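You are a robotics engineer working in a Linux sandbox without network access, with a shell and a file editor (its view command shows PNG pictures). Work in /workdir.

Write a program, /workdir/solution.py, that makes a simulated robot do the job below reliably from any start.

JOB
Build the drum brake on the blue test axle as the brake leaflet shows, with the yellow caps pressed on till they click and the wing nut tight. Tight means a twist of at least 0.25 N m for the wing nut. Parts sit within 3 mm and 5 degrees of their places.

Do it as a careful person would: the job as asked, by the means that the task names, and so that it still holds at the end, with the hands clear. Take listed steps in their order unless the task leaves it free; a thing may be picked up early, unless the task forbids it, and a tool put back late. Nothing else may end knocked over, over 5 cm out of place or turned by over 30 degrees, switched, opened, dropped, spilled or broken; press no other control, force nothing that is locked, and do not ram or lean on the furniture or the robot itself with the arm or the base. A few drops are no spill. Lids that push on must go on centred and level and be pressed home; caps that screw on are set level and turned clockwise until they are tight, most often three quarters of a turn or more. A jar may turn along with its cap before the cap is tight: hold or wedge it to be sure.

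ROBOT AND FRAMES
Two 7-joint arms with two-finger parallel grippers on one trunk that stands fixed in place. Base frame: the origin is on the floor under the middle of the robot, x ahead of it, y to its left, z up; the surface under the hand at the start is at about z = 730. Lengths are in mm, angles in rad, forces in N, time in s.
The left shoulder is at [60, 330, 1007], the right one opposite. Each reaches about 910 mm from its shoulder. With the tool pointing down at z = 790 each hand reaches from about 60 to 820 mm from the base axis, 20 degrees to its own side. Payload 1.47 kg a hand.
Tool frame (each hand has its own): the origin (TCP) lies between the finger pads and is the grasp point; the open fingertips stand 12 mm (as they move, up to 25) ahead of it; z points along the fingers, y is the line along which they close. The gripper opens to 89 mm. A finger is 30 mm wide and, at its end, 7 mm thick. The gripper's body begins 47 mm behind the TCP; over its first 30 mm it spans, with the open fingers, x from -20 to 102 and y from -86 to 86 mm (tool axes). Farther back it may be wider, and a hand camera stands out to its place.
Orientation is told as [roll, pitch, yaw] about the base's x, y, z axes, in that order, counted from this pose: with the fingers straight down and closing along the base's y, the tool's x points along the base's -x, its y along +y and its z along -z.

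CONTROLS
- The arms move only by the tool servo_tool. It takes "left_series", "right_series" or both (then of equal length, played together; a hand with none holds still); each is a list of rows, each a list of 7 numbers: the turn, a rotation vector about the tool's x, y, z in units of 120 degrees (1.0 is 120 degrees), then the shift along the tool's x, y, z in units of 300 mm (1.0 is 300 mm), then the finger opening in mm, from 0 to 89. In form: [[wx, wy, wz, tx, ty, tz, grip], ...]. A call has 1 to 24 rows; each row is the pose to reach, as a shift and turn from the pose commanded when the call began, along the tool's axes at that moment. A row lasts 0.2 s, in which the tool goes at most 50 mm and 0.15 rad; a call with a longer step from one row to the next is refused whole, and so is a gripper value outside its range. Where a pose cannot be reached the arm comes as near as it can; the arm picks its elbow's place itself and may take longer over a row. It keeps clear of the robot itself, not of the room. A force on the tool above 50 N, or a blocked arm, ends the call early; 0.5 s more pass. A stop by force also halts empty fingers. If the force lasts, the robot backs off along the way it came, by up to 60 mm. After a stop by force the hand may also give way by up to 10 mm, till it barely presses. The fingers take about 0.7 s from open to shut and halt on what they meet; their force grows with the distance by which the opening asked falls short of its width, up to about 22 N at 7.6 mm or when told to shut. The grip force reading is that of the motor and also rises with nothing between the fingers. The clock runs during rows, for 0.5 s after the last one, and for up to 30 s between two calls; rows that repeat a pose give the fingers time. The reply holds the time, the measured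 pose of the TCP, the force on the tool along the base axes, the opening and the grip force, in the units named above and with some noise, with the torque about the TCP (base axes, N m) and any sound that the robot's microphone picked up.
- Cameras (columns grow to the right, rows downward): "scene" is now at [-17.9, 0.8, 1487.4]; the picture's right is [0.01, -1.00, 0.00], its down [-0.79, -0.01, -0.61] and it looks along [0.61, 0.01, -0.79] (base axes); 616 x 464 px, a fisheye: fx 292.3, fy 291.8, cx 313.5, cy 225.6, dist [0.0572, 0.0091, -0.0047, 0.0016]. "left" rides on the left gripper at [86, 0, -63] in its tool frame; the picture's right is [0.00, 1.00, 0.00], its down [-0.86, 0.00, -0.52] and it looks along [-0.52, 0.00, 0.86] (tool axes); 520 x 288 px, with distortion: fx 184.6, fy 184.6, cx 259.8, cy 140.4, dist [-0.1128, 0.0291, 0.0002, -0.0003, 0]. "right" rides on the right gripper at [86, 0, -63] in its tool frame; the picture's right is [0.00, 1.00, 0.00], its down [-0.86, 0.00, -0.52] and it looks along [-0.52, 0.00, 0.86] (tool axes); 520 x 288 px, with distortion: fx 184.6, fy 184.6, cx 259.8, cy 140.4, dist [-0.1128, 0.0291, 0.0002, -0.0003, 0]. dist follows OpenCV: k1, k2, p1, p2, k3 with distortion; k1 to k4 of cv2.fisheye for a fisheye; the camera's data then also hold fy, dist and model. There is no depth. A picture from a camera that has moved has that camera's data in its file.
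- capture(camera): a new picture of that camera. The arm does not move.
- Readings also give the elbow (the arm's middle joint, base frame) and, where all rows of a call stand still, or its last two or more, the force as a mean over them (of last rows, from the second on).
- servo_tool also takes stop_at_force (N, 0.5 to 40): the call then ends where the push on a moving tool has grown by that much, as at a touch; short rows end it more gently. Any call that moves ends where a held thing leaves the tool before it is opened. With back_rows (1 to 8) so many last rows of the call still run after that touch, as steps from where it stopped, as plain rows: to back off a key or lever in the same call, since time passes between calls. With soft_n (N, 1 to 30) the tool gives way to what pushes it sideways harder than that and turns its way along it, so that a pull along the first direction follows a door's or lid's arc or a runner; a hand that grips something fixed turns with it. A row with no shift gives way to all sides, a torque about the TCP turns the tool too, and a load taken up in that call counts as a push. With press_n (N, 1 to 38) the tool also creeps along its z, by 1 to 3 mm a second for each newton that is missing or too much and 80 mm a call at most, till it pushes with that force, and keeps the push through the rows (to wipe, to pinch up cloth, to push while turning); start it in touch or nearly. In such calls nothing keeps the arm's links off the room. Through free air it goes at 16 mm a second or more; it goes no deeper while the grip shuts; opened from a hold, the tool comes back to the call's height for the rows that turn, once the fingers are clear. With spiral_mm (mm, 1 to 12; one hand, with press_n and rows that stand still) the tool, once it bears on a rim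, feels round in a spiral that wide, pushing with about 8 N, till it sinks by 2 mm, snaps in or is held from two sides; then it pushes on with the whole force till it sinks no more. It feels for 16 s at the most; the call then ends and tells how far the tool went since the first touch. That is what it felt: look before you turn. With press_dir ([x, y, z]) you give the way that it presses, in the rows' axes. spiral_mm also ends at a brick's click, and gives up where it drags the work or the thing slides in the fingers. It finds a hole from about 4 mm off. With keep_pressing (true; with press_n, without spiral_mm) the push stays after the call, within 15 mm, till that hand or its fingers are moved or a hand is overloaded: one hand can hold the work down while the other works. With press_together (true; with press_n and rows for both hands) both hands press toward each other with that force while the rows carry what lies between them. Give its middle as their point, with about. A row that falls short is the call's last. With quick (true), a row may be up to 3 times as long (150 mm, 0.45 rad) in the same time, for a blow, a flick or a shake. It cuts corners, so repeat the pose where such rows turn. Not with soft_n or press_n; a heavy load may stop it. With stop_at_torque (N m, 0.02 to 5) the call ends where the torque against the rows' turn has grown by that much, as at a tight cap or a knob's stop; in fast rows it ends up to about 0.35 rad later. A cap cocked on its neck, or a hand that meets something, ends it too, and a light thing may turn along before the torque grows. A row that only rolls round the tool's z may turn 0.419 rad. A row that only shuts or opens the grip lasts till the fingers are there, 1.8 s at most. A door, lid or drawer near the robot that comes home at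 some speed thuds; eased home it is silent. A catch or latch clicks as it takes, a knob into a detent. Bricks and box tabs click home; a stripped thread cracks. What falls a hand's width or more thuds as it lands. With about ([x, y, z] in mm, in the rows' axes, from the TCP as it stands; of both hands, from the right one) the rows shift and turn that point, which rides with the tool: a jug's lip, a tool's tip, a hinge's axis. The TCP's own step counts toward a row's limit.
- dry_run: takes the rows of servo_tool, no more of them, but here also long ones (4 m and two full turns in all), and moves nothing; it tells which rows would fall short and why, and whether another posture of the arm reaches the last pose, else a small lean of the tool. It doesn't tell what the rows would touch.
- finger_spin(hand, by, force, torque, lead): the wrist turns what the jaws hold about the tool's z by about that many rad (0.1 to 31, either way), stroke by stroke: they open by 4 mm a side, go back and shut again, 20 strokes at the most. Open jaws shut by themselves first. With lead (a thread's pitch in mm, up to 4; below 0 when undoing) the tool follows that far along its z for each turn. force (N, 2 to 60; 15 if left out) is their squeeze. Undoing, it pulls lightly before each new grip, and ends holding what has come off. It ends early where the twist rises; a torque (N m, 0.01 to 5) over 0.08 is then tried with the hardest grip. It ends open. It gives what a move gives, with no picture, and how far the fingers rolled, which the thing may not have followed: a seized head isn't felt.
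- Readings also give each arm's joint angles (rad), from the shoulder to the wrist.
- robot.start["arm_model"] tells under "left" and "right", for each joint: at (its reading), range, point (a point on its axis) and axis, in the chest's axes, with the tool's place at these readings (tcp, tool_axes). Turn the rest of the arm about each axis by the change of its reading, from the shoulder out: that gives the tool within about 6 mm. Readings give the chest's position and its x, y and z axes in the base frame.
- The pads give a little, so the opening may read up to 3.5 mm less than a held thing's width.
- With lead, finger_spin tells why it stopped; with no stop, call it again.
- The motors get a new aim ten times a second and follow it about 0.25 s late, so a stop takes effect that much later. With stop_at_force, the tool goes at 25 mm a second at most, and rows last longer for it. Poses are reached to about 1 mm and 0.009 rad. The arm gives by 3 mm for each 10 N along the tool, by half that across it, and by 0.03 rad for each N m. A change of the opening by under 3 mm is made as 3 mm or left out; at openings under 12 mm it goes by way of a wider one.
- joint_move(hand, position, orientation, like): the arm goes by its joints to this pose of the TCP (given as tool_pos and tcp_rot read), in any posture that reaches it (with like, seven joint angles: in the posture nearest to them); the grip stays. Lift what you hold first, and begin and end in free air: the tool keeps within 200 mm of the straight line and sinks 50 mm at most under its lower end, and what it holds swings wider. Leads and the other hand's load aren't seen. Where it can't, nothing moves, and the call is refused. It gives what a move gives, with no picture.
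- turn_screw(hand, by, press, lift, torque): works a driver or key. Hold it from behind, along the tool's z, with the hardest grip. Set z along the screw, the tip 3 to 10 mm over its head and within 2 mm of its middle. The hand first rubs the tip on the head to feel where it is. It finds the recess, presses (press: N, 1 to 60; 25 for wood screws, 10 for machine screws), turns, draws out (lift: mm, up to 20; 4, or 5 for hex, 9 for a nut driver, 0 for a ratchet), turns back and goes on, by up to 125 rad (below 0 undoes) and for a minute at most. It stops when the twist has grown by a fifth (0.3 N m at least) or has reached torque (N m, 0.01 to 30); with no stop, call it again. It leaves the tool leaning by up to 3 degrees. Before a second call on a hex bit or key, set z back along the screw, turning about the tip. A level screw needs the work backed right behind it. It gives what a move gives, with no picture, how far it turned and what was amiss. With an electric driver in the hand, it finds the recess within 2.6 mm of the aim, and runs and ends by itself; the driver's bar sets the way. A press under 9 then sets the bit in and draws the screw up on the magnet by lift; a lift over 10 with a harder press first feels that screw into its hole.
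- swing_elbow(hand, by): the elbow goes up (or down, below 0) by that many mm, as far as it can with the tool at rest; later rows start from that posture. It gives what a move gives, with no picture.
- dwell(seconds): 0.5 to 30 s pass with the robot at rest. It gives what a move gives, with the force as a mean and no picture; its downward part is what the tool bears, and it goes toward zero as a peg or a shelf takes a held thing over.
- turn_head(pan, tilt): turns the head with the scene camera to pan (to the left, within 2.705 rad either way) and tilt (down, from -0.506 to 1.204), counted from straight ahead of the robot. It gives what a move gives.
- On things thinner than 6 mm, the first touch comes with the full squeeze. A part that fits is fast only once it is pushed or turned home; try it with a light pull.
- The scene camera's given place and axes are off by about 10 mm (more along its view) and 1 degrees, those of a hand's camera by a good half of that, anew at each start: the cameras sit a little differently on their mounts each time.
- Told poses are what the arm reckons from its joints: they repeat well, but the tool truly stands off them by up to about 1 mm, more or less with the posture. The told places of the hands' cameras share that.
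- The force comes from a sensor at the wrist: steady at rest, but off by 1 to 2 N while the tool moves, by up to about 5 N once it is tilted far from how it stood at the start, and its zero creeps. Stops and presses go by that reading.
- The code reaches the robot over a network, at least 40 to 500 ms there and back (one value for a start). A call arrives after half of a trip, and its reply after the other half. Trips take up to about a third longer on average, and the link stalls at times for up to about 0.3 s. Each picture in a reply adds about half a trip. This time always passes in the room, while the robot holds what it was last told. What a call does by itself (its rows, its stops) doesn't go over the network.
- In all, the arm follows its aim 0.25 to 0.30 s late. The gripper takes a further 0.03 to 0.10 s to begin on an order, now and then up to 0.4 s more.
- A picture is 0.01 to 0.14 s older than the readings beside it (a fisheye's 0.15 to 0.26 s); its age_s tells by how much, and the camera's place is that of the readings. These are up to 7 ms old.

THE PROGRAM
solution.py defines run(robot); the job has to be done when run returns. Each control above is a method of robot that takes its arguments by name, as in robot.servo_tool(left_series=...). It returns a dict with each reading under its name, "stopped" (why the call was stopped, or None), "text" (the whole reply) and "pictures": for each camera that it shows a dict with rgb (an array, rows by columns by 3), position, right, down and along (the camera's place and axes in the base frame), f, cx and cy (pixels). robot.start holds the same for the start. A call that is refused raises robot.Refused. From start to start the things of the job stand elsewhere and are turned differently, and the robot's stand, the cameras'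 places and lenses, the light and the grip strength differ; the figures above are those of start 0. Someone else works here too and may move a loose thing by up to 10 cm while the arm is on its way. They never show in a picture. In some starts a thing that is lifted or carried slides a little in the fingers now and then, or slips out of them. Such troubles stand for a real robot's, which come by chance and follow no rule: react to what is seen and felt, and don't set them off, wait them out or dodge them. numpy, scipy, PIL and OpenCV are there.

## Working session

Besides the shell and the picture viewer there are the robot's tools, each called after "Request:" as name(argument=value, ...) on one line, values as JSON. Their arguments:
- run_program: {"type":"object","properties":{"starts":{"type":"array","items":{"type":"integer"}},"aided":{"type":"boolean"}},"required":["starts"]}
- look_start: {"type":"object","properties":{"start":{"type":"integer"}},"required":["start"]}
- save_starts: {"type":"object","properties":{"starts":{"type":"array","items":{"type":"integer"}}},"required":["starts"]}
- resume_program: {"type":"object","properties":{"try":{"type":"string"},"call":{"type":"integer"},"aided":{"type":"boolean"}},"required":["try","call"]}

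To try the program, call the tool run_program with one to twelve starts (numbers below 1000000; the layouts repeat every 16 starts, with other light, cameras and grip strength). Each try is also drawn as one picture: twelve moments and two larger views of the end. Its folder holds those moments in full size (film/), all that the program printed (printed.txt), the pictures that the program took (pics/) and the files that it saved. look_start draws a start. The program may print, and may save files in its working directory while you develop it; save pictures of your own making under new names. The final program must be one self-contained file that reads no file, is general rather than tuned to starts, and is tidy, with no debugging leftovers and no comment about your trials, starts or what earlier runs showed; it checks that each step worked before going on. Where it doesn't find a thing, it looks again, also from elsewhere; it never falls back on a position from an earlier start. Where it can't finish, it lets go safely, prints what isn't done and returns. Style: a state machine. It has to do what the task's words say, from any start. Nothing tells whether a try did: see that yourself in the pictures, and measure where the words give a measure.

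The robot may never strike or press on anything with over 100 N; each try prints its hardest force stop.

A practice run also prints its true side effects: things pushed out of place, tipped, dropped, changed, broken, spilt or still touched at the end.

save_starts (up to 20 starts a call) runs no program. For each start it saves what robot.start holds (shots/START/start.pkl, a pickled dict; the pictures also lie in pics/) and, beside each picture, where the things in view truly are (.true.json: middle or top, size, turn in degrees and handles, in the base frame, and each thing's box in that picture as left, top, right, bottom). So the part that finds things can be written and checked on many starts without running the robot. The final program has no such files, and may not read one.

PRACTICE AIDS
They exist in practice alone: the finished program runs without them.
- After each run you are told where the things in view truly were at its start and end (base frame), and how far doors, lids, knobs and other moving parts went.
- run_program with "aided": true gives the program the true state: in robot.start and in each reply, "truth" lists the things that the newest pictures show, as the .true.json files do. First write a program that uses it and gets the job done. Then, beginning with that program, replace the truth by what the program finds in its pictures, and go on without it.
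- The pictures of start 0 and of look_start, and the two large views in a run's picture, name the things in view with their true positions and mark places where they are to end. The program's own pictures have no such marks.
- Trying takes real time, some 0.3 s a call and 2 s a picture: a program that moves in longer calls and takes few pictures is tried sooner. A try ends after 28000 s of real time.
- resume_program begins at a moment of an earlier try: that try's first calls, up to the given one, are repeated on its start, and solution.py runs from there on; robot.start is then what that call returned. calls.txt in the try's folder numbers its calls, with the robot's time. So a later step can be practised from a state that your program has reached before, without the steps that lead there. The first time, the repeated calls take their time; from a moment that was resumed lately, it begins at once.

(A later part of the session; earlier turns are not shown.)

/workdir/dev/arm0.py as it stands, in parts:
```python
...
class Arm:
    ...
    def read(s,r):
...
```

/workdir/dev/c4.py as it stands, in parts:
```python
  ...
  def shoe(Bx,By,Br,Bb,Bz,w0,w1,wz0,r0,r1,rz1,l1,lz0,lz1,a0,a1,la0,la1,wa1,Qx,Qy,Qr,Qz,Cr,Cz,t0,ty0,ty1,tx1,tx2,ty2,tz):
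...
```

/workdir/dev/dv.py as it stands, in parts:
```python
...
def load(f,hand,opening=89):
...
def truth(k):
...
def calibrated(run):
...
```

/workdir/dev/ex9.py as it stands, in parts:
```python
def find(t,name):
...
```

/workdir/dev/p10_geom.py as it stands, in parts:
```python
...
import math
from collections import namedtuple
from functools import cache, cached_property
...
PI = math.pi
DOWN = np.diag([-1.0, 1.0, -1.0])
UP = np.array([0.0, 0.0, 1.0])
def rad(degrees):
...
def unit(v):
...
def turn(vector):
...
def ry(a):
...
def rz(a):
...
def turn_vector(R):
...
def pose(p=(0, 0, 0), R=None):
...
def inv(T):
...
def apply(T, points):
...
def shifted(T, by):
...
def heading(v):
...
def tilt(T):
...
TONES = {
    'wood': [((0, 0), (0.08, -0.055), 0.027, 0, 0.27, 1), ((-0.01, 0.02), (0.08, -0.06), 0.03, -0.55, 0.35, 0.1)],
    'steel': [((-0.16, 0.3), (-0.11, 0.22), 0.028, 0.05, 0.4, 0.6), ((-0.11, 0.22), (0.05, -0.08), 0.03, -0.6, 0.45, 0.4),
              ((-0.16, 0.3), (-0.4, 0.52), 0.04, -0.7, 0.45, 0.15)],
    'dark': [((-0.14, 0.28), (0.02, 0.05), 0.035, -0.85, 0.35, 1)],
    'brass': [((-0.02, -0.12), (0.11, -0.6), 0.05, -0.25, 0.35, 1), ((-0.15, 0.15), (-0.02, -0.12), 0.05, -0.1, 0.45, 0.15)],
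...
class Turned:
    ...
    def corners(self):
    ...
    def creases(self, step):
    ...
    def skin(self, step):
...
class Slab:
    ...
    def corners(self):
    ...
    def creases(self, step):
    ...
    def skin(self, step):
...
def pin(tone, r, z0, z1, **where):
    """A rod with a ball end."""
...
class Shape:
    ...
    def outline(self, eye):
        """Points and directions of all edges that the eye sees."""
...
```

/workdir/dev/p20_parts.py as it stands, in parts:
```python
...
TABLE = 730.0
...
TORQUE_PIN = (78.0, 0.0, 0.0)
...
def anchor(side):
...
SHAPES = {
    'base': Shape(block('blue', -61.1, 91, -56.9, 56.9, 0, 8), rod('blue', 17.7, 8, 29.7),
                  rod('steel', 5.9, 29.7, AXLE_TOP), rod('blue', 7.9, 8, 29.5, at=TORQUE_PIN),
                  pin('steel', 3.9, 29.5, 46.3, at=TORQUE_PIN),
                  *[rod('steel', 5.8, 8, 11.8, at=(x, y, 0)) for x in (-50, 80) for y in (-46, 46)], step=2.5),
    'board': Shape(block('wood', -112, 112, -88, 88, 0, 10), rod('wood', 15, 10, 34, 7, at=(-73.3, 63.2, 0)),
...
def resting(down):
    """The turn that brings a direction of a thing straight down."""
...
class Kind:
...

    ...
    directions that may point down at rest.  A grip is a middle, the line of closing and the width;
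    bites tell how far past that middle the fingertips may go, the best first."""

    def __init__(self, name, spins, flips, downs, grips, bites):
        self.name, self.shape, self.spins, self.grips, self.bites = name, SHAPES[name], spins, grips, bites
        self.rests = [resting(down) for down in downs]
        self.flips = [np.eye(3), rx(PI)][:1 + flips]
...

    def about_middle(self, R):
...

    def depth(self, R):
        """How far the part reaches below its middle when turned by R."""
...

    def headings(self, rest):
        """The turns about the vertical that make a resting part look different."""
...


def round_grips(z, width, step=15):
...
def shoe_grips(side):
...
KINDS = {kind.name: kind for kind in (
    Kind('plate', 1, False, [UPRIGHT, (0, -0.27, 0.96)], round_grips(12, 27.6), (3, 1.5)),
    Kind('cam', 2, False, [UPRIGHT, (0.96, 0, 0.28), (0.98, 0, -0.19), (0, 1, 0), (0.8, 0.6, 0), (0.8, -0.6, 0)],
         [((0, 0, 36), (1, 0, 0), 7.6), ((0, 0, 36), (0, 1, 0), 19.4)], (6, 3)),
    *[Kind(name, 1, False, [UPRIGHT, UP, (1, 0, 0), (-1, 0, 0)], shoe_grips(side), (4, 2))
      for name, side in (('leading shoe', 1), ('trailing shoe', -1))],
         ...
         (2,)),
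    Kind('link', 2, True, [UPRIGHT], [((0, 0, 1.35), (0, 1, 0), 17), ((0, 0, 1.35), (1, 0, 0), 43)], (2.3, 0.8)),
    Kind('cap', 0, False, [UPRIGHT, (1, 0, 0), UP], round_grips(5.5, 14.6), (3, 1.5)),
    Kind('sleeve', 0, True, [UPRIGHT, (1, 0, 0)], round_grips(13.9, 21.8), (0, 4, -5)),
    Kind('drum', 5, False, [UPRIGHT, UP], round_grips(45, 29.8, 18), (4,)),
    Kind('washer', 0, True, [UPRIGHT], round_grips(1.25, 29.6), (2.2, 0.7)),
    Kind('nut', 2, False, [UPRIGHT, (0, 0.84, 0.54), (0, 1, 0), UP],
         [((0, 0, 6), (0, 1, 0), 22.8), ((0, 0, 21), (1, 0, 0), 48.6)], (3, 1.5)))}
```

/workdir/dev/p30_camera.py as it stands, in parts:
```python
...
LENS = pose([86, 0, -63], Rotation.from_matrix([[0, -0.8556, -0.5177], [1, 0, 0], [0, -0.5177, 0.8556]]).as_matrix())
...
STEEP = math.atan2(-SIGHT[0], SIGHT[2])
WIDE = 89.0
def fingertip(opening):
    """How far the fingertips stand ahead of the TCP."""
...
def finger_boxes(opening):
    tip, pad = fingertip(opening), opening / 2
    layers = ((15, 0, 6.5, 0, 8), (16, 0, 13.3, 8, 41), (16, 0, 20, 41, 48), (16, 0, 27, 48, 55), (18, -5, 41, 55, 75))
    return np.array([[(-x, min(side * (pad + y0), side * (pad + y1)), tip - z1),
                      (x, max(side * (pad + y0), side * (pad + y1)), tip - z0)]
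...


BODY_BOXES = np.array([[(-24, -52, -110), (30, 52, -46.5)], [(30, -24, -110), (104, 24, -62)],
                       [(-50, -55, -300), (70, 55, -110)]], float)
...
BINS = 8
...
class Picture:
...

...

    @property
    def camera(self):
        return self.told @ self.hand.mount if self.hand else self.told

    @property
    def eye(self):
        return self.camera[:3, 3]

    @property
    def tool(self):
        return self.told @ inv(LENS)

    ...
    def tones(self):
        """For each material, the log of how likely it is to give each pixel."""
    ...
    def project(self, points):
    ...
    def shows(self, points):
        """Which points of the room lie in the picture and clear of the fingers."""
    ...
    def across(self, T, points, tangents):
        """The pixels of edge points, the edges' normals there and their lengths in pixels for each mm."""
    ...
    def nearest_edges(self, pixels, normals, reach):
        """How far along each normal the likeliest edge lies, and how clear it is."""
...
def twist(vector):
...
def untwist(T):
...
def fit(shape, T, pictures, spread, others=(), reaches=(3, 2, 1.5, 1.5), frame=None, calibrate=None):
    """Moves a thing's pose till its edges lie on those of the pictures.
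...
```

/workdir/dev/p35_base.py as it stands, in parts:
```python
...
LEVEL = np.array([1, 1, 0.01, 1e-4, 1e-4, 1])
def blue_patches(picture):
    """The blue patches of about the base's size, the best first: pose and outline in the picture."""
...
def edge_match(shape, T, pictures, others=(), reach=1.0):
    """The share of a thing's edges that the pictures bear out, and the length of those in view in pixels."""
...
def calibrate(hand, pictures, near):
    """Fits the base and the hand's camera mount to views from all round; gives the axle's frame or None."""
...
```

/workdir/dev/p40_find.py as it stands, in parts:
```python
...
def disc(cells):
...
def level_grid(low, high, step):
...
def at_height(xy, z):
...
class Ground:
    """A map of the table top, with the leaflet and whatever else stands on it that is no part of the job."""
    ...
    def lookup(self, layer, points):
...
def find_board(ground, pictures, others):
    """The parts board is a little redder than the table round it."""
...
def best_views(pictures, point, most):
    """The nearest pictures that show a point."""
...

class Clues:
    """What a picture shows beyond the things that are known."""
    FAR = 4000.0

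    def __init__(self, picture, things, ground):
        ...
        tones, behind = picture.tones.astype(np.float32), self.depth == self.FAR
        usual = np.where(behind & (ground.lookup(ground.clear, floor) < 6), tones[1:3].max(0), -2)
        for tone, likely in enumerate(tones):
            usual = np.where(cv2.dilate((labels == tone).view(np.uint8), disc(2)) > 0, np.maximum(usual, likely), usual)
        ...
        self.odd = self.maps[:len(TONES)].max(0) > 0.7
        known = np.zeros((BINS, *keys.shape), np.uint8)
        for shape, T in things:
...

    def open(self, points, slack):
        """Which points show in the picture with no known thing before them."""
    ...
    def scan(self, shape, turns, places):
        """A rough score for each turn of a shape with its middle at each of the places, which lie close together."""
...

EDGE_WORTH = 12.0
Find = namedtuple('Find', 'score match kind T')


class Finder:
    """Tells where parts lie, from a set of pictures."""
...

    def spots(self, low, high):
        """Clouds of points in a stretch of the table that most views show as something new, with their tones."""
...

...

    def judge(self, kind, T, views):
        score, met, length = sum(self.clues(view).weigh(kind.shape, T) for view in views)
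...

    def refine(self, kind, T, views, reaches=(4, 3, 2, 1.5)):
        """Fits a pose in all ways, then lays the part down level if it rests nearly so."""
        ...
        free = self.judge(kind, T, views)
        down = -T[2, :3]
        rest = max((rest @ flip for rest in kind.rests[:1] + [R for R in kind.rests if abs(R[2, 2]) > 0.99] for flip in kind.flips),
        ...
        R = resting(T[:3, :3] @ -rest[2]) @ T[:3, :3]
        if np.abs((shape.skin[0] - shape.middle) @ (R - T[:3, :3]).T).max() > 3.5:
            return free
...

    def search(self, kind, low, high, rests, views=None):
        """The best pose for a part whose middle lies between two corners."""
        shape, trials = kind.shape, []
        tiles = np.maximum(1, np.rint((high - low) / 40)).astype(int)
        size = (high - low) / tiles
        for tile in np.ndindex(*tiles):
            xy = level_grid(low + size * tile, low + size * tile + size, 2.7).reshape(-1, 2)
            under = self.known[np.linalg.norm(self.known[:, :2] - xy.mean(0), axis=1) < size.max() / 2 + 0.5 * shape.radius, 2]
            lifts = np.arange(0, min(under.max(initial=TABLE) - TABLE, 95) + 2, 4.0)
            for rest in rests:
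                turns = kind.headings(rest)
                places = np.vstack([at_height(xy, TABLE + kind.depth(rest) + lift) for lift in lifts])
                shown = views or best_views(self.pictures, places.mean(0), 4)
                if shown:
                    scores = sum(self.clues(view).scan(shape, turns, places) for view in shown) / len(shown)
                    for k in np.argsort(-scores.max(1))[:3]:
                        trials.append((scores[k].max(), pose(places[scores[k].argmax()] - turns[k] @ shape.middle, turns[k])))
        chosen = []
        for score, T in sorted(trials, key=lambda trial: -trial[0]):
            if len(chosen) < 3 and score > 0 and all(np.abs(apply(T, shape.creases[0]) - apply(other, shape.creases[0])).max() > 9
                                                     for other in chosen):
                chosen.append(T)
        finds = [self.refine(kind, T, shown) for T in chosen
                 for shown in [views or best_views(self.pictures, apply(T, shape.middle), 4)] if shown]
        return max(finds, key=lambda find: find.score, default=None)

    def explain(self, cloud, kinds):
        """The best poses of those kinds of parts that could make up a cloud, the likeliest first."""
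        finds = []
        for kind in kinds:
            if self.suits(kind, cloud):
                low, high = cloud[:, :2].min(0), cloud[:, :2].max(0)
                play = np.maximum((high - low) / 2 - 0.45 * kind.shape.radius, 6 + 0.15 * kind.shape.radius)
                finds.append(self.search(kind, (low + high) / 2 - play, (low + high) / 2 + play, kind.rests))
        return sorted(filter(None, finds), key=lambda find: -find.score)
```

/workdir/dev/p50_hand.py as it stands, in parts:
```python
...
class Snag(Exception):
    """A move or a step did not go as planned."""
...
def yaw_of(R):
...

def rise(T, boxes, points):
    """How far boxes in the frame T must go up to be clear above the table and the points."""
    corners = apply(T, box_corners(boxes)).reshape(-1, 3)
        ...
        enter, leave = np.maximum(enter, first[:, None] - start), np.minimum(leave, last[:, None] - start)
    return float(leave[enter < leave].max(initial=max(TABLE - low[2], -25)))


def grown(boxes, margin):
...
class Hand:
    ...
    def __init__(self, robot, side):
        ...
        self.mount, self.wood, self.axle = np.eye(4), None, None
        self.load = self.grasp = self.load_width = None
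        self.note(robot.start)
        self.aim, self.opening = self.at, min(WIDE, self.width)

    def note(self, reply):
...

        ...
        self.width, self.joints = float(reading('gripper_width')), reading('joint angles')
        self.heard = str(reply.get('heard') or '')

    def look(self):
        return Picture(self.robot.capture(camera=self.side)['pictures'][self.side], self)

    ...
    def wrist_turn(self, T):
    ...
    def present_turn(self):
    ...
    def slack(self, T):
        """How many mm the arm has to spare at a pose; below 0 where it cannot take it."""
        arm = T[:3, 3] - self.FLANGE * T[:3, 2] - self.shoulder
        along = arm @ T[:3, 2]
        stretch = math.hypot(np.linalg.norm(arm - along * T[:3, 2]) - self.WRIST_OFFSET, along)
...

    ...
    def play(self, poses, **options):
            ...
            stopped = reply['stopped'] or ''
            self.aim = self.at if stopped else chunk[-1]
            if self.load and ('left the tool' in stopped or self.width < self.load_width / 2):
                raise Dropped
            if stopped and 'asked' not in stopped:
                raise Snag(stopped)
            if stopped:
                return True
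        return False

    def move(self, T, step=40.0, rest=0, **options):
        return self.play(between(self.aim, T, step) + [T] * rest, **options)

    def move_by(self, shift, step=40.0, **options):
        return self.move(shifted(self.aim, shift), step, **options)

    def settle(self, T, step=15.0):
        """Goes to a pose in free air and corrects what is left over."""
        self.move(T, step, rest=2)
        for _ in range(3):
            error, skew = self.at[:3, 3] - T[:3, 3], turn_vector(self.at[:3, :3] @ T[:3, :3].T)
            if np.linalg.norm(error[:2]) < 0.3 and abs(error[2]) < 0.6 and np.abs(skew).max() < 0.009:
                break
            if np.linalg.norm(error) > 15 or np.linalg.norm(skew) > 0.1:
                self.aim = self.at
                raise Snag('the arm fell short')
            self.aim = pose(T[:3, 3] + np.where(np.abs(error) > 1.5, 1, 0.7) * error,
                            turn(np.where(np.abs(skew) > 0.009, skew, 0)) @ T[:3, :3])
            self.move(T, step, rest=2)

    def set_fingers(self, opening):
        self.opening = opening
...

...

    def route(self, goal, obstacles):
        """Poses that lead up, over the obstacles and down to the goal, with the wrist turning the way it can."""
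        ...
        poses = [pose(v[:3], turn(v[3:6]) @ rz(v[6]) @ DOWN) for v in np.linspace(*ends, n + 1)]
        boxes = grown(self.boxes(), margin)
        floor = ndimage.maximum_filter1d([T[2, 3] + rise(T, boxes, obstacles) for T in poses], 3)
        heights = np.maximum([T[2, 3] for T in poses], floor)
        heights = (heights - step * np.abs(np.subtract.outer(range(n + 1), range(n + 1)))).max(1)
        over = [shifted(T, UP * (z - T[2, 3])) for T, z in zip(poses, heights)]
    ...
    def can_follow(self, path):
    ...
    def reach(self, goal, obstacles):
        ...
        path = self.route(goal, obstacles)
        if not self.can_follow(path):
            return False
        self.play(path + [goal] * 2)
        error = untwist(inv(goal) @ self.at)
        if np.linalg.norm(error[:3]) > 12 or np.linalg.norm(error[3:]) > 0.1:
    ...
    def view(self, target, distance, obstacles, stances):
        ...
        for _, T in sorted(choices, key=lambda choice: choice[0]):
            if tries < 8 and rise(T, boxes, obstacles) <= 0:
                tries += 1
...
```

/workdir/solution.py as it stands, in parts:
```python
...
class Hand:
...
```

View /workdir/pics/m.png

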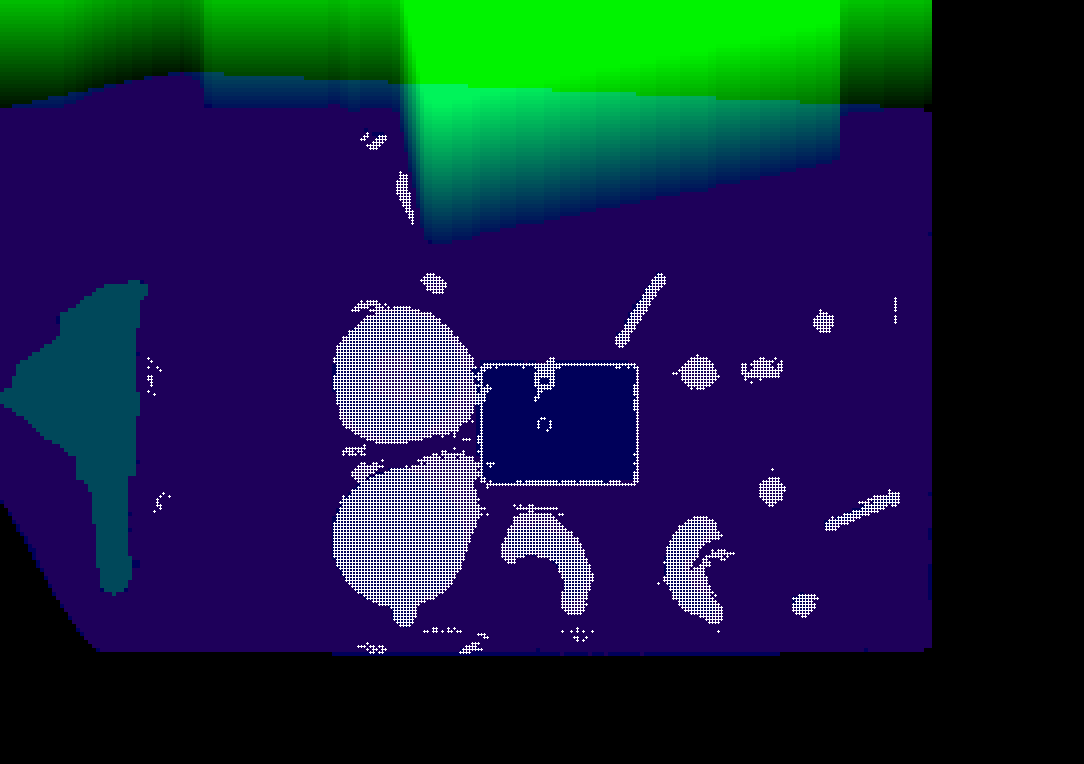

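```bash
cd /workdir/dev; python3 - <<'E'
s=open('p40_find.py').read()
a=s.index("        for tone, likely in enumerate(tones):"); b=s.index("        known = np.zeros((BINS")
s=s[:a]+'''        present = np.array([cv2.dilate((labels == tone).view(np.uint8), disc(2)) > 0 for tone in range(len(TONES))])
        present[GREYS] |= present[-1] & present[0]
        usual = np.maximum(usual, np.where(present, tones, -2).max(0))
        self.valid = picture.unmasked & ~(behind & ground.lookup(ground.foreign, floor))
        self.maps = np.concatenate([np.clip(tones - usual, -2.5, 2.5), EDGE_WORTH * (picture.contrasts - 0.3)]) * self.valid
        self.maps = self.maps.astype(np.float16)
        best = np.maximum(tones.max(0) - 1, usual + 0.7)
        self.odd = np.dstack([(tones[family].max(0) > best) & self.valid for family in FAMILIES])
'''+s[b:]
s=s.replace("tones[1:3].max(0)","tones[GREYS].max(0)")
s=s.replace('''class Clues:
''','''GREYS = [1, 2]
FAMILIES = [GREYS, [3, 4], [5]]
EDGE_WORTH = 12.0


class Clues:
''')
s=s.replace("EDGE_WORTH = 12.0\nFind =","Find =")
a=s.index("    def spots("); b=s.index("    def judge(")
s=s[:a]+'''    def clouds(self, low, high):
        """Clouds of points in a stretch of the table that most views show as something new, each with its tones."""
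        xy = level_grid(low, high, 3.0)
        points = np.stack([at_height(xy, z) for z in self.LEVELS], 2)
        under = np.full(xy.shape[:2], TABLE)
        cells = np.rint((self.known[:, :2] - low) / 3).astype(int)
        inside = ((cells >= 0) & (cells < under.shape)).all(1)
        np.maximum.at(under, tuple(cells[inside].T), self.known[inside, 2])
        over = ndimage.binary_dilation(self.ground.table, iterations=6) & ~self.ground.foreign
        room = self.ground.lookup(over, xy)[..., None] & (self.LEVELS < ndimage.maximum_filter(under, 7)[..., None] + 42)
        seen, odd = np.zeros((*room.shape, 1)), np.zeros((*room.shape, len(FAMILIES)))
        for picture in self.pictures:
            near = room & (np.linalg.norm(xy - picture.eye[:2], axis=2) < 0.95 * (picture.eye[2] - TABLE))[..., None]
            if near.any():
                clues, pixels = self.clues(picture), picture.project(points[near])
                shown = (clues.open(points[near], 3) & picture.lookup(clues.valid, pixels))[:, None]
                seen[near] += shown
                odd[near] += shown & picture.lookup(clues.odd, pixels)
        found = []
        for family, filled in zip(FAMILIES, np.moveaxis((odd >= 2) & (odd > 0.6 * seen), 3, 0)):
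            labels = ndimage.label(ndimage.binary_dilation(filled.any(2)))[0]
            found += [(points[filled & (labels == number)[..., None]], family) for number in range(1, labels.max() + 1)]
        return sorted((entry for entry in found if len(entry[0]) >= 8), key=lambda entry: -len(entry[0]))

'''+s[b:]
a=s.index("    def search(");
s=s[:a]+'''    def search(self, kind, low, high, rests, views=None):
        """The best pose for a part whose middle lies between two corners."""
        shape, trials = kind.shape, []
        tiles = np.maximum(1, np.rint((high - low)[:2] / 40)).astype(int)
        size = (high - low)[:2] / tiles
        for tile in np.ndindex(*tiles):
            xy = level_grid(low[:2] + size * tile, low[:2] + size * tile + size, 2.2 + shape.radius / 40).reshape(-1, 2)
            under = self.known[np.linalg.norm(self.known[:, :2] - xy.mean(0), axis=1) < size.max() / 2 + 0.6 * shape.radius, 2]
            for rest in rests:
                turns, depth = kind.headings(rest), kind.depth(rest)
                floors = np.arange(TABLE, min(under.max(initial=TABLE) + 2, max(high[2] - depth, TABLE + 1)), 4.0)
                floors = floors[floors + depth > min(low[2], floors[-1] + depth - 1)]
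                places = np.vstack([at_height(xy, floor + depth) for floor in floors])
                shown = views or best_views(self.pictures, places.mean(0), 4)
                if shown:
                    scores = sum(self.clues(view).scan(shape, turns, places) for view in shown) / len(shown)
                    for k in np.argsort(-scores.max(1))[:3]:
                        trials.append((scores[k].max(), pose(places[scores[k].argmax()] - turns[k] @ shape.middle, turns[k])))
        trials, chosen = sorted(trials, key=lambda trial: -trial[0]), []
        for score, T in trials:
            if len(chosen) < 3 and score > 0.7 * max(trials[0][0], 1) and all(kind.apart(T, other) > 8 for other in chosen):
                chosen.append(T)
        finds = [self.refine(kind, T, shown) for T in chosen
                 for shown in [views or best_views(self.pictures, apply(T, shape.middle), 4)] if shown]
        return max(finds, key=lambda find: find.score, default=None)

    def explain(self, cloud, kinds):
        """The likeliest part in a cloud.  Small kinds wait while a large one may be in it."""
        low, high = cloud.min(0), cloud.max(0)
        span, finds = np.linalg.norm((high - low)[:2]), []
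        kinds = [kind for kind in kinds if span > 0.8 * kind.shape.radius - 8 and len(cloud) > kind.shape.radius ** 2 / 12]
        least = min(span / 4.5, 0.6 * max((kind.shape.radius for kind in kinds), default=0))
        kinds = [kind for kind in kinds if kind.shape.radius > least]
        for rests in (slice(1), slice(1, None)):
            for kind in kinds:
                play = np.maximum((high - low) / 2 - 0.6 * kind.shape.radius, 6 + 0.15 * kind.shape.radius)
                finds.append(self.search(kind, (low + high) / 2 - play, (low + high) / 2 + play, kind.rests[rests]))
            finds = sorted(filter(None, finds), key=lambda find: -find.score)
            if finds and finds[0].kind.shape.radius > 50 and finds[0].match > 0.55:
                break
        return finds
'''
open('p40_find.py','w').write(s)
s=open('p20_parts.py').read()
s=s.replace('''    def depth(self, R):''','''    def apart(self, A, B):
        """How far the points of the part lie apart at two poses, at most, if what looks alike counts as alike."""
        points = self.shape.creases[0][::7] - self.shape.middle
        shift = apply(A, self.shape.middle) - apply(B, self.shape.middle)
        turns = np.array(self.twins)
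        if not self.spins:
            turns = np.array([flip @ rz(heading(M[:2, 0] + M[1::-1, 1] * [1, -1]))
                              for flip in self.flips for M in [(B[:3, :3] @ flip).T @ A[:3, :3]]])
        return float(np.linalg.norm(shift + points @ (A[:3, :3] - B[:3, :3] @ turns).swapaxes(1, 2), axis=2).max(1).min())

    def depth(self, R):''')
s=s.replace('''        self.rests = [''','''        self.tone = np.bincount(self.shape.skin[2]).argmax()
        self.rests = [''')
open('p20_parts.py','w').write(s)
E
cat > t10.py <<'E'
from dv import *
def survey(k,verbose):
    t0=time.time()
    H,P=calibrated(f'020_start{k}'); A=H['left'].axle
    G=Ground([p for p in P if p.tag=='survey'],A); things=[(SHAPES['base'],A)]
    B=find_board(G,P,things); tr=truth(k); things.append((SHAPES['board'],B))
    wanted=[KINDS[n] for n in 'plate,cam,leading shoe,trailing shoe,spring,spring,link,cap,cap,sleeve,drum,washer,nut'.split(',')]
    out=[]
    for rnd in range(3):
        F=Finder(P,list(things),G); res=[]
        for c,fam in F.clouds(A[:2,3]-[300,480],A[:2,3]+[330,430]):
            t1=time.time(); m=c.mean(0); tt=min(tr,key=lambda e:np.linalg.norm(apply(e[1],SHAPES[e[0]].middle)-m)+99*(e[0]=='board')); d=np.linalg.norm(apply(tt[1],SHAPES[tt[0]].middle)[:2]-m[:2])
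            fs=F.explain(c,{k for k in wanted if k.tone in fam and (rnd or k.name in('plate','drum'))})
            if fs and verbose: print(rnd,len(c),m.round(),tt[0][:7] if d<30 else '-','%.1fs'%(time.time()-t1),'; '.join('%s %.0f %.2f'%(f.kind.name[:7],f.score,f.match) for f in fs[:3]),(apply(fs[0].T,fs[0].kind.shape.middle)-tt[2]['centre']).round(1) if fs and d<30 else '',round(math.degrees(tilt(fs[0].T))) if fs else '')
            res+=fs[:1]
        for f in sorted(res,key=lambda f:-f.score):
            if f.kind in wanted and f.match>0.42 and f.score>60:
                wanted.remove(f.kind); things.append((f.kind.shape,f.T))
                m=apply(f.T,f.kind.shape.middle); tt=min([e for e in tr if e[0]==f.kind.name],key=lambda e:np.linalg.norm(e[2]['centre']-m),default=None)
                out.append('%s %.0f %.2f '%(f.kind.name[:4],f.score,f.match)+('?' if tt is None else 'e%.0f t%.0f/%d'%(np.linalg.norm(tt[2]['centre']-m),math.degrees(tilt(f.T)),tt[2]['tilt']) if tt[2]['tilt']>2 else 'e%.1f'%f.kind.apart(f.T,tt[1])))
        if not wanted: break
    print(k,'%.0fs'%(time.time()-t0),'MISSING',[w.name for w in wanted],' | '.join(out))
for k in sys.argv[2:]: survey(int(k),sys.argv[1]=='v')
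E
timeout 500 python3 -u t10.py v 129
```

```text
0 10771 [297. 140. 750.] plate 11.2s plate 35192 0.54; plate 22529 0.36 [-2.3 -1.4  0.3] 0
0 5871 [456. 141. 751.] drum 2.7s drum 17990 0.64 [-0.3 -0.   0.4] 0
1 2431 [278. -11. 748.] trailin 1.5s trailin 10224 0.60; leading 7528 0.52 [ 0.2 -0.4 -0.5] 0
1 1542 [ 262. -150.  748.] leading 2.4s leading 9696 0.62; trailin 7255 0.58; nut 1939 0.52 [-1.5  0.4  0.1] 0
1 326 [523. -95. 740.] spring 1.5s spring 2357 0.71; spring 2349 0.70 [-0.5 -0.1 -0.7] 0
1 281 [ 459. -152.  752.] washer 0.7s washer 1729 0.78 [-0.5  0.2  0.4] 0
1 280 [ 343. -227.  752.] sleeve 2.3s sleeve 1743 0.82; nut 1256 0.49; cam 1214 0.53 [ 0.3  0.3 -0.6] 0
1 271 [ 323. -319.  739.] spring 0.5s spring 2712 0.78; spring 2711 0.77 [-0.8  0.6 -1.1] 0
1 253 [641. 139. 751.] - 1.6s cam 237 0.30; cam 80 0.32; nut 31 0.20  0
1 175 [ 464. -218.  751.] link 2.3s link 1440 0.70; cam 811 0.35; nut 714 0.44 [-0.6 -1.1 -0.6] 0
1 170 [ 230. -260.  743.] cap 0.9s cap 721 0.62; cap 638 0.55; washer 154 0.42 [-0.3  1.7 -1.2] 0
1 162 [550. 111. 754.] cam 1.1s cam 1274 0.58; sleeve 257 0.33; sleeve 106 0.30 [-1.7 -0.5  0.7] 0
1 133 [ 511. -279.  747.] cap 0.6s cap 916 0.69; cap 842 0.58 [-0.5  0.7 -0.4] 0
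1 132 [457.  -1. 748.] nut 1.5s nut 2397 0.74; nut 1736 0.68; sleeve 1103 0.84 [-1.   0.   0.9] 0
129 68s MISSING [] plat 35192 0.54 e3.6 | drum 17990 0.64 e0.7 | trai 10224 0.60 e1.8 | lead 9696 0.62 e2.7 | spri 2712 0.78 e1.7 | nut 2397 0.74 e1.4 | spri 2357 0.71 e0.9 | slee 1743 0.82 e0.7 | wash 1729 0.78 e0.6 | link 1440 0.70 e1.5 | cam 1274 0.58 e2.7 | cap 916 0.69 e1.0 | cap 721 0.62 e2.1
```

```bash
cd /workdir/dev; export OMP_NUM_THREADS=1 OPENBLAS_NUM_THREADS=1; (timeout 560 python3 -u t10.py q 128 130 131 132 > /tmp/a.txt 2>&1 &  timeout 560 python3 -u t10.py q 133 134 135 > /tmp/b.txt 2>&1; wait); cat /tmp/a.txt /tmp/b.txt
```

```text
128 58s MISSING [] plat 41697 0.70 e1.4 | drum 17808 0.74 e1.5 | trai 13277 0.84 e1.2 | lead 10483 0.65 e1.9 | spri 2243 0.66 e3.1 | spri 2201 0.69 e1.1 | slee 1761 0.81 e1.2 | cam 1677 0.72 e0.8 | nut 1658 0.55 e3 t0/6 | wash 1380 0.66 e0.7 | link 1133 0.77 e0.8 | cap 960 0.73 e1.2 | cap 950 0.72 e1.9
130 69s MISSING [] plat 34841 0.58 e2.4 | drum 17623 0.66 e1.5 | lead 12051 0.75 e0.9 | trai 10508 0.74 e2.2 | nut 2542 0.70 e1.9 | spri 2318 0.69 e1.7 | spri 2262 0.65 e1.9 | wash 1546 0.71 e1.0 | link 1150 0.69 e1.9 | cap 904 0.69 e1.3 | cam 795 0.54 e2.1 | cap 792 0.56 e18.1 | slee 1010 0.73 e2.0
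131 63s MISSING [] plat 38990 0.77 e1.9 | drum 19083 0.75 e1.7 | trai 12972 0.79 e1.9 | lead 11700 0.84 e1.7 | spri 3050 0.86 e1.0 | nut 2497 0.77 e2.6 | cam 1768 0.75 e1.3 | slee 1693 0.91 e1.3 | wash 1360 0.71 e1.2 | link 1080 0.77 e1.9 | cap 924 0.66 e19.4 | spri 530 0.54 e10.8 | cap 966 0.74 e1.3
132 109s MISSING [] plat 41812 0.79 e2.2 | drum 17310 0.73 e1.6 | lead 12241 0.84 e0.6 | trai 11026 0.81 e0.5 | spri 2968 0.83 e0.8 | nut 2401 0.72 e2.0 | spri 2250 0.73 e2.0 | wash 1602 0.80 e0.8 | cam 1465 0.73 e1.4 | slee 1296 0.78 e1.0 | link 1275 0.78 e0.6 | cap 1010 0.77 e1.8 | cap 965 0.72 e1.3
133 79s MISSING [] plat 40634 0.78 e2.1 | drum 16873 0.76 e0.5 | lead 11834 0.83 e0.8 | trai 9944 0.70 e1.4 | spri 3013 0.91 e1.3 | spri 2729 0.79 e0.7 | nut 2151 0.67 e1.0 | slee 1890 0.80 e0.6 | wash 1648 0.85 e0.3 | cam 1427 0.73 e2.7 | link 1174 0.72 e1.1 | cap 1008 0.79 e1.4 | cap 973 0.76 e2.0
134 75s MISSING [] plat 37461 0.70 e1.7 | drum 19050 0.69 e1.0 | lead 12546 0.79 e0.7 | trai 12230 0.82 e0.9 | nut 2272 0.69 e2.9 | spri 2200 0.65 e1.1 | spri 1652 0.58 e2 t5/13 | cam 1574 0.71 e0.8 | wash 1450 0.69 e1.6 | slee 1404 0.88 e0.4 | link 1126 0.74 e0.7 | cap 958 0.72 e0.4 | cap 895 0.69 e1.1
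135 72s MISSING [] plat 37161 0.63 e1.6 | drum 17560 0.74 e0.9 | lead 9153 0.60 e5.0 | trai 8825 0.61 e2.4 | spri 2587 0.73 e1.5 | spri 2199 0.65 e1 t37/45 | cam 1354 0.57 e3.8 | wash 1280 0.52 e2.7 | link 886 0.63 e3.8 | cap 768 0.58 e146.8 | slee 756 0.57 e5.3 | cap 708 0.48 e18.3 | nut 86 0.45 e40.0
```

```bash
cd /workdir/dev; export OMP_NUM_THREADS=1; cat > t12.py <<'E'
from dv import *
from scipy.optimize import least_squares
base=SHAPES['base']
for k in range(128,136):
    H,P=calibrated(f'020_start{k}')
    for side in ('left','right'):
        h=H[side]; A=h.axle; m0=h.mount.copy(); ps=[p for p in P if p.side==side and p.shows(apply(A,[[15,0,8]])).all() and np.linalg.norm(p.eye-A[:3,3])<400]
        A=fit(base,A,ps,LEVEL*[5,5,1,1,1,.05],reaches=(3,2,2,1.5,1.2,1.2),calibrate=h); m0=h.mount.copy()
        obs=[]
        for p in ps:
            pts,tg=p.outline(base,A); px,nr,ln=p.across(A,pts,tg); off,w=p.nearest_edges(px,nr,2.0); w=w*np.minimum(1,ln*1.25); obs.append((p,pts,px+nr*off[:,None],nr,np.sqrt(w)))
        f0,c0,d0=ps[0].focal.copy(),ps[0].centre.copy(),ps[0].dist.copy()
        def res(x,lens,per):
            h.mount=m0@twist(x[:6]*[1,1,1,.01,.01,.01]); T=A@twist(np.r_[x[6:8],0,0,0,x[8]*.01]); r=[]
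            for i,(p,pts,q,nr,w) in enumerate(obs):
                p.focal=f0*(1+lens*.01*x[9]); p.centre=c0+lens*x[10:12]; p.dist=d0+lens*np.r_[.01*x[12],0,0,0,0]
                r.append(((p.project(apply(T,pts)+(x[13+3*i:16+3*i] if per else 0))-q)*nr).sum(1)*w)
            return np.concatenate(r+[x[13:]*3.0,x[:13]*0.01])
        out=''
        for lens,per in ((0,0),(1,0),(0,1)):
            s=least_squares(res,np.zeros(13+3*len(obs)*per),args=(lens,per),loss='cauchy',f_scale=0.3,max_nfev=12)
            out+=' | %.0f'%s.cost+(' f%+.1f%% c%s k%+.3f'%(s.x[9],s.x[10:12].round(1),s.x[12]*.01) if lens else ' rms shift %.2f'%np.sqrt((s.x[13:]**2).mean()) if per else '')
        res(np.zeros(13),0,0); m=untwist(m0)
        print(k,side[0],len(ps),A[:2,3].round(1),'%.2f'%math.degrees(heading(A[:,0])),m[:3].round(1),np.degrees(m[3:]).round(1),out)
E
timeout 550 python3 -u t12.py
```

```text
128 l 12 [460.3  49.6] -89.93 [ 2.8  0.8 -4.7] [ 0.4  0.2 -0.1]  | 282 | 276 f-0.6% c[ 1.2 -0.1] k+0.006 | 245 rms shift 0.92
128 r 10 [459.2  50.9] -89.99 [1.  7.4 0.5] [ 0.3 -0.3  0.8]  | 259 | 255 f+0.1% c[-0.6 -0.5] k-0.001 | 235 rms shift 0.43
129 l 12 [409.2  -0. ] -89.88 [6.8 3.4 1.6] [0.4 0.2 0.2]  | 306 | 301 f-0.1% c[0.1 0. ] k+0.005 | 271 rms shift 0.60
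129 r 11 [409.9   0.3] -90.09 [3.5 4.5 0.1] [ 0.3 -0.   0.3]  | 261 | 255 f-0.1% c[-2.3 -1. ] k+0.008 | 245 rms shift 0.53
130 l 12 [409.7   1.1] -89.93 [ 1.   0.7 -0.4] [-0.4  0.5 -0.1]  | 305 | 304 f-0.2% c[ 0.  -0.1] k+0.003 | 272 rms shift 0.65
130 r 11 [410.2   0.8] -90.09 [ 3.9  6.2 -8.8] [-0.5  0.6  0.5]  | 280 | 275 f-0.3% c[-1.3 -2. ] k+0.003 | 242 rms shift 0.60
131 l 10 [410.5 100.2] -89.84 [1.6 4.6 8.6] [-0.5  0.6  0.1]  | 238 | 235 f-0.3% c[1.2 0.6] k+0.002 | 209 rms shift 0.46
131 r 12 [411.4 100.3] -90.25 [-2.  -4.1 -2.7] [-0.3  0.4  0. ]  | 291 | 287 f-0.6% c[-1.4 -0.5] k+0.004 | 258 rms shift 0.59
132 l 9 [609.5  -0.2] -89.94 [2.2 3.1 6.2] [-0.1  0.1  0.2]  | 212 | 211 f+0.3% c[0.5 0.6] k+0.001 | 194 rms shift 0.57
132 r 9 [610.1  -0.3] -90.32 [4.4 1.5 2.1] [-0.4 -0.2  0.4]  | 220 | 218 f+0.1% c[-1.2 -0.6] k+0.002 | 209 rms shift 0.42
133 l 10 [510.4 -50.4] -89.81 [ 4.4  1.  15.6] [-0.  -0.   0.1]  | 225 | 223 f+0.1% c[0.2 0.5] k+0.002 | 210 rms shift 0.62
133 r 11 [510.  -49.6] -89.91 [ 0.6 -0.7  2.3] [ 0.3 -0.2  0.2]  | 254 | 247 f-0.6% c[-1.7 -1.3] k+0.005 | 230 rms shift 0.56
134 l 10 [460.3 150.7] -89.70 [-1.   0.9  4. ] [ 0.2 -0.   0.1]  | 266 | 264 f-0.6% c[ 0.4 -1.3] k+0.004 | 223 rms shift 0.88
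134 r 10 [459.8 150.2] -89.96 [-6.7 -1.1 -0.5] [-0.3  0.4 -0. ]  | 247 | 243 f-0.2% c[-0.4 -1.5] k-0.001 | 233 rms shift 0.57
135 l 11 [509.7   0.8] -90.00 [ 1.9  1.  -2.5] [ 0.1  0.3 -0.8]  | 268 | 262 f-0.4% c[0.6 0.1] k+0.005 | 245 rms shift 0.91
135 r 11 [511.8   0.6] -89.99 [-1.8 -0.8 -0.2] [-0.3  0.9 -0.5]  | 309 | 305 f-0.3% c[ 1.8 -0.2] k-0.006 | 254 rms shift 0.63
```

```bash
cd /workdir/dev
grep -n "def \|stop_at\|press_n" arm0.py | cut -c1-220; sed -n '/def down/,/^    def /p;/def insert/,/^def /p;/def guard/,/^    def /p' arm0.py | head -50; grep -n "press_n\|stop_at_torque" ex1[0-3].py | cut -c1-260
```

```text
4:def tip(g): return math.sqrt(55**2-(g/2-9)**2)-29.9
5:def tool(p,yaw,pitch=0,roll=0): return pose(p,rz(rad(yaw))@ry(rad(pitch))@rx(rad(roll))@DOWN)
6:def at(x,y,z,yaw): return pose([x,y,z],rz(rad(yaw)))
8:    def __init__(s,robot,side):
10:    def read(s,r):
14:    def play(s,poses,g,**kw):
19:        if r['stopped'] or np.linalg.norm(s.at[:3,3]-s.aim[:3,3])>5 or any(k in kw for k in('soft_n','press_n')):
24:    def go(s,T=None,g=None,step=45,astep=0.14,hold=0,**kw):
33:    def yaw(s):
35:    def travel(s,T,z=930,g=None):
41:    def settle(s,T,n=2):
48:    def by(s,d,**kw): return s.go(shifted(s.aim,d),**kw)
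49:    def grip(s,g):
51:    def snap(s): 
53:    def look(s,target,yaw,pitch=31,dist=170):
55:    def say(s,tag):
58:    def tell(s,*names):
63:def quiet():
65:def pick(a,Tp,G,g0,g1=0,name=''):
68:def lower(a,d,f=5,step=3,**kw):
69:    r=a.by([0,0,-d],step=step,stop_at_force=f,**kw); a.say('lowered'); return r['stopped']
70:def release(a,g,name,up=60):
ex11.py:7:        R.go(pose(R.aim[:3,3],rz(rad(-45))@R.aim[:3,:3]),astep=0.2,press_n=3,stop_at_torque=0.2); R.say('turn'); tr()
ex11.py:12:            R.go(pose(R.aim[:3,3]-[0,0,1],rz(rad(-90))@R.aim[:3,:3]),astep=0.14,stop_at_torque=0.2); R.say('turn'); tr()
ex12.py:9:        r=R.play([pose(A[:3,3]-[0,0,0.9*k/12],rz(rad(-15*k))@A[:3,:3]) for k in range(1,13)],0,stop_at_torque=0.12); R.say('turn'); z-=0.9
```

```bash
cd /workdir/dev; python3 - <<'E'
s=open('p30_camera.py').read()
s=s.replace("(16, 0, 27, 48, 55), (18, -5, 41, 55, 75))","(16, 0, 27, 48, 55),\n              (18, -5, 34, 55, 58), (18, -5, 41, 58, 75))")
open('p30_camera.py','w').write(s)

s=open('p35_base.py').read()
open('p35_base.py','w').write(s)

s=open('p50_hand.py').read()
s=s.replace("def rise(T, boxes, points):","def rise(T, boxes, points, floor=TABLE):").replace("How far boxes in the frame T must go up to be clear above the table and the points.","How far boxes in the frame T must go up to be clear above the floor and the points.")
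s=s.replace("max(TABLE - low[2], -25)","max(floor - low[2], -25)")
s=s.replace("        self.load = self.grasp = self.load_width = None\n","        self.load = self.grasp = self.load_width = None\n        self.refused = []\n")
s=s.replace('''        arm = T[:3, 3] - self.FLANGE * T[:3, 2] - self.shoulder
        along''','''        if any(np.linalg.norm(T[:2, 3] - other[:2, 3]) < 25 and np.trace(T[:3, :3].T @ other[:3, :3]) > 2.93
               for other in self.refused):
            return -1.0
        arm = T[:3, 3] - self.FLANGE * T[:3, 2] - self.shoulder
        along''')
s=s.replace('''    def set_fingers(self, opening):''','''    def lower(self, z, step, force):
        """Goes straight down to a height; tells whether something stopped it on the way."""
        return z < self.aim[2, 3] - 0.1 and self.move_by(UP * (z - self.aim[2, 3]), step, rest=1, stop_at_force=force)

    def set_fingers(self, opening):''')
a=s.index("        boxes = grown(self.boxes(), margin)"); b=s.index("        heights = (heights - step")
s=s[:a]+'''        boxes = grown(self.boxes(), margin)
        heights = ndimage.maximum_filter1d([self.cruise(T, boxes, obstacles) for T in poses], 3)
        heights[[0, -1]] = np.maximum(heights[[0, -1]], [start[2, 3], goal[2, 3]])
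'''+s[b:]
s=s.replace('''    def route(self, goal, obstacles):''','''    def cruise(self, T, boxes, obstacles):
        """The height at which to pass a place: low with a load, which then has not far to fall."""
        if not self.load:
            return T[2, 3] + max(0, rise(T, boxes, obstacles, TABLE + 40))
        low = shifted(T, UP * (TABLE - T[2, 3]))
        return TABLE + rise(low, boxes, obstacles)

    def route(self, goal, obstacles):''')
s=s.replace('''        if not self.can_follow(path):
            return False
''','''        if not self.can_follow(path):
            self.refused.append(goal)
            return False
''')
s=s.replace('''            self.aim = self.at
            return False
        return True
''','''            self.aim = self.at
            self.refused.append(goal)
            return False
        return True

    def go(self, goal, obstacles):
        if not self.reach(goal, obstacles):
            raise Snag('out of reach')

    def clear_of(self, T, obstacles, margin):
        """The pose, raised as far as the hand and its load need to be clear."""
        return shifted(T, UP * max(0, rise(T, grown(self.boxes(), margin), obstacles)))

    def sight(self, work, target, distance, obstacles):
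        """Pictures of a point in the posture that will work on it, so that the arm's own error drops out."""
        pictures = []
        for direction in ((0.2, -0.34, 1), (-0.2, -0.34, 1), (0, 0.08, 1)):
            for shortening in (1, 0.5, 0):
                ray = LENS[:3, :3] @ unit(shortening * np.array(direction) + (1 - shortening) * np.array([0, 0.08, 1]))
                T = self.clear_of(pose(target - work[:3, :3] @ (LENS[:3, 3] + distance * ray), work[:3, :3]), obstacles, 15)
                if self.slack(T) > -6 and self.reach(T, obstacles):
                    pictures.append(self.look())
                    break
        if not pictures or not self.can_follow([work]):
            self.refused.append(work)
            raise Snag('out of reach')
        return pictures
''')
s=s.replace("            if tries < 8 and rise(T, boxes, obstacles) <= 0:","            if tries < 8 and self.slack(T) > 0 and rise(T, boxes, obstacles, TABLE + 30) <= 0:")
open('p50_hand.py','w').write(s)

s=open('p40_find.py').read()
s=s.replace('''        finds = [self.refine(kind, T, shown) for T in chosen
''','''        finds = [self.refine(kind, self.tip(kind, T, shown), shown) for T in chosen
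''')
s=s.replace('''    def search(self, kind''','''    def tip(self, kind, T, views):
        """Tips a rough pose for as long as that fits better, as the part may lean on something."""
        shape = kind.shape
        R, middle = T[:3, :3], apply(T, shape.middle)
        angle = min(0.25, 5 / shape.radius)
        for _ in range(4):
            turns = [R] + [turn(sign * angle * axis) @ R for axis in np.eye(3) for sign in (-1, 1)]
            places = middle + np.mgrid[-3:3.1:1.5, -3:3.1:1.5, -3:3.1:1.5].reshape(3, -1).T
            scores = sum(self.clues(view).scan(shape, turns, places) for view in views)
            scores[1:] -= 0.02 * abs(scores.max())
            best, place = np.unravel_index(scores.argmax(), scores.shape)
            R, middle = turns[best], places[place]
            if best == 0:
                break
        return pose(middle - R @ shape.middle, R)

    def search(self, kind''')
a=s.index("        down = -T[2, :3]"); b=s.index("        if np.abs((shape.skin[0]")
s=s[:a]+"        R = kind.levelled(T[:3, :3])\n"+s[b:]
open('p40_find.py','w').write(s)

s=open('p20_parts.py').read()
s=s.replace('''    def depth(self, R):''','''    def levelled(self, R):
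        """The nearest turn at which the part stands on one of its ends."""
        return resting(R[:, 2] * -np.sign(R[2, 2] + 1e-9)) @ R

    def depth(self, R):''')
s=s.replace("[((0, 0, 6), (0, 1, 0), 22.8), ((0, 0, 21), (1, 0, 0), 48.6)]","[*[((0, 0, 6), rz(rad(a))[:, 1], 22.8) for a in (0, -16, 16)], ((0, 0, 21), (1, 0, 0), 48.6)]")
s=s.replace("round_grips(1.25, 29.6), (2.2, 0.7)","round_grips(1.25, 29.6), (2.2, 0.95)").replace("(2.3, 0.8)","(2.3, 1.05)")
s=s.replace("shoe_grips(side), (4, 2))","shoe_grips(side), (2, 4))")
s+='''
# The steps of the leaflet.  seat: where the part goes in the axle's frame; catches: the heights above
# that at which it may catch on a pin; fall: from how high it may be let go; lean: how far the tool may lean.
Step = namedtuple('Step', 'name carrier seat catches fall lean')
STEPS = [Step('plate', 'axle', (0, 0, 30), (78, 16.3), 3, 0.3),
         Step('cam', 'plate', (0, -42, 15), (21.6,), 12, 1.0),
         Step('leading shoe', 'plate', (0, 0, 35), (28.4, 20.8), 4, 0.45),
         Step('trailing shoe', 'plate', (0, 0, 35), (28.4, 20.8), 4, 0.45),
         Step('spring', 'shoes', (0, -22, 50), (), 10.5, 0.01),
         Step('spring', 'shoes', (0, 22, 50), (), 10.5, 0.01),
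         Step('link', 'plate', (0, 42, 57), (11.4,), 4, 0.25),
         Step('cap', 'plate', (13, 42, 60), (8.4,), 0, 0.45),
         Step('cap', 'plate', (-13, 42, 60), (8.4,), 0, 0.45),
         Step('sleeve', 'axle', (0, 0, 46), (62,), 25, 0.45),
         Step('drum', 'axle', (0, 0, 40), (34.7, 17), 4, 0.3),
         Step('washer', 'axle', (0, 0, 92), (16,), 8, 0.45),
         Step('nut', 'axle', (0, 0, 105), (3,), 0, 0.01)]
'''
open('p20_parts.py','w').write(s)
E
cat > p60_plan.py <<'E'


# ---------------------------------------------------------------------------
# Choosing a grasp that works both where a part lies and where it is to go.
# ---------------------------------------------------------------------------

Grasp = namedtuple('Grasp', 'tool centre width plain cost')
Plan = namedtuple('Plan', 'cost hand grasp opening twin goal fall release')
MOST_LEAN = rad(62)


@cache
def grasps(kind):
    """All ways to hold a kind of part; tool is the tool's pose in the part's frame."""
    found = []
    for number, (centre, axis, width) in enumerate(kind.grips):
        for y in np.outer((1, -1), axis):
            z = unit(y * y[2] - UP) if abs(y[2]) < 0.99 else np.array([1.0, 0, 0])
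            for pitch in np.radians(np.arange(0, 360, 11.25)):
                R = np.column_stack([np.cross(y, z), y, z]) @ ry(pitch)
                found += [Grasp(pose(centre - R @ [offset, 0, fingertip(width) - bite], R), np.array(centre, float), width,
                                number == 0 and offset == 0, 0.06 * abs(offset) + 0.25 * rank + 0.3 * (number and kind.spins in (1, 2) and kind.name != 'plate'))
                          for offset in (0, -6, 6, -11, 11) for rank, bite in enumerate(kind.bites)]
    return found


def hand_boxes(width, opening, margin):
    """The room that the hand takes up while its fingers go from one width to the other."""
    fingers = [finger_boxes(gap) for gap in np.linspace(width, opening, 3)]
    return np.vstack([np.vstack(fingers) + [[-margin, -margin, 0], [margin, margin, 0.2]], grown(BODY_BOXES, margin)])


def lean(T):
    return math.acos(np.clip(-T[2, 2], -1, 1))


class Planner:
    """Plans for one part, among the points of all other things."""

    def __init__(self, part, hands, obstacles):
        self.part, self.kind, self.hands, self.obstacles = part, part.kind, hands, obstacles
        self.own = apply(part.T, part.shape.skin[0])

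    def strain(self, hand, T):
        """What a pose costs the arm, or None."""
        slack = min(hand.slack(T), hand.slack(shifted(T, 45 * UP)))
        return None if slack <= 0 or lean(T) > MOST_LEAN else lean(T) + 0.015 * max(0, 40 - slack)

    def opening(self, grasp):
        """How wide the fingers can come down round the part and what that costs, or None."""
        tool, boxes = self.part.T @ grasp.tool, finger_boxes(grasp.width + 1.5)
        local = apply(inv(tool), self.own)[:, None]
        if ((local > boxes[:, 0]) & (local < boxes[:, 1])).all(2).any():
            return None
        for spare, margin, cost in ((14, 4, 0), (9, 2, 0.4), (6, 0.8, 1.0)):
            opening = min(WIDE, grasp.width + spare)
            if (rise(tool, hand_boxes(opening, opening, 0), self.own) <= 0
                    and rise(tool, hand_boxes(grasp.width, opening, margin), self.obstacles) <= 0):
                return opening, cost
        return None

    def picks(self, worth):
        """The grasps that an arm can take where the part lies, the cheapest first; worth adds to their cost."""
        choices = []
        for grasp in grasps(self.kind):
            tool = self.part.T @ grasp.tool
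            if tool[2, 2] < -0.46 and abs(tool[2, 1]) < 0.6:
                lowest = tool[2, 3] + fingertip(grasp.width) * tool[2, 2] - 15 * abs(tool[2, 0])
                extra = worth(grasp) if lowest > TABLE else None
                for hand, bias in self.hands if extra is not None else ():
                    strain = self.strain(hand, tool)
                    if strain is not None:
                        choices.append((grasp.cost + strain + extra + bias + abs(tool[2, 1]), hand, grasp))
        for cost, hand, grasp in sorted(choices, key=lambda choice: choice[0])[:1500]:
            room = self.opening(grasp)
            if room:
                yield cost + room[1], hand, grasp, room[0]

    def best(self, worth, finish):
        plans = []
        for number, (cost, hand, grasp, opening) in enumerate(self.picks(worth)):
            plans += [Plan(cost + extra, hand, grasp, opening, *rest) for extra, *rest in finish(hand, grasp)]
            if number > 120 or plans and number > 24:
                break
        return min(plans, key=lambda plan: plan.cost, default=None)

    def to_seat(self, step, seat):
        """A plan that takes the part straight to its seat, or None."""
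        kind = self.kind
        twins = [kind.about_middle(R) for R in ([rz(rad(a)) for a in range(0, 360, 15)] if step.name == 'nut' else kind.twins)]

        def worth(grasp):
            least = min(lean(pose(R=flip) @ grasp.tool) for flip in kind.flips)
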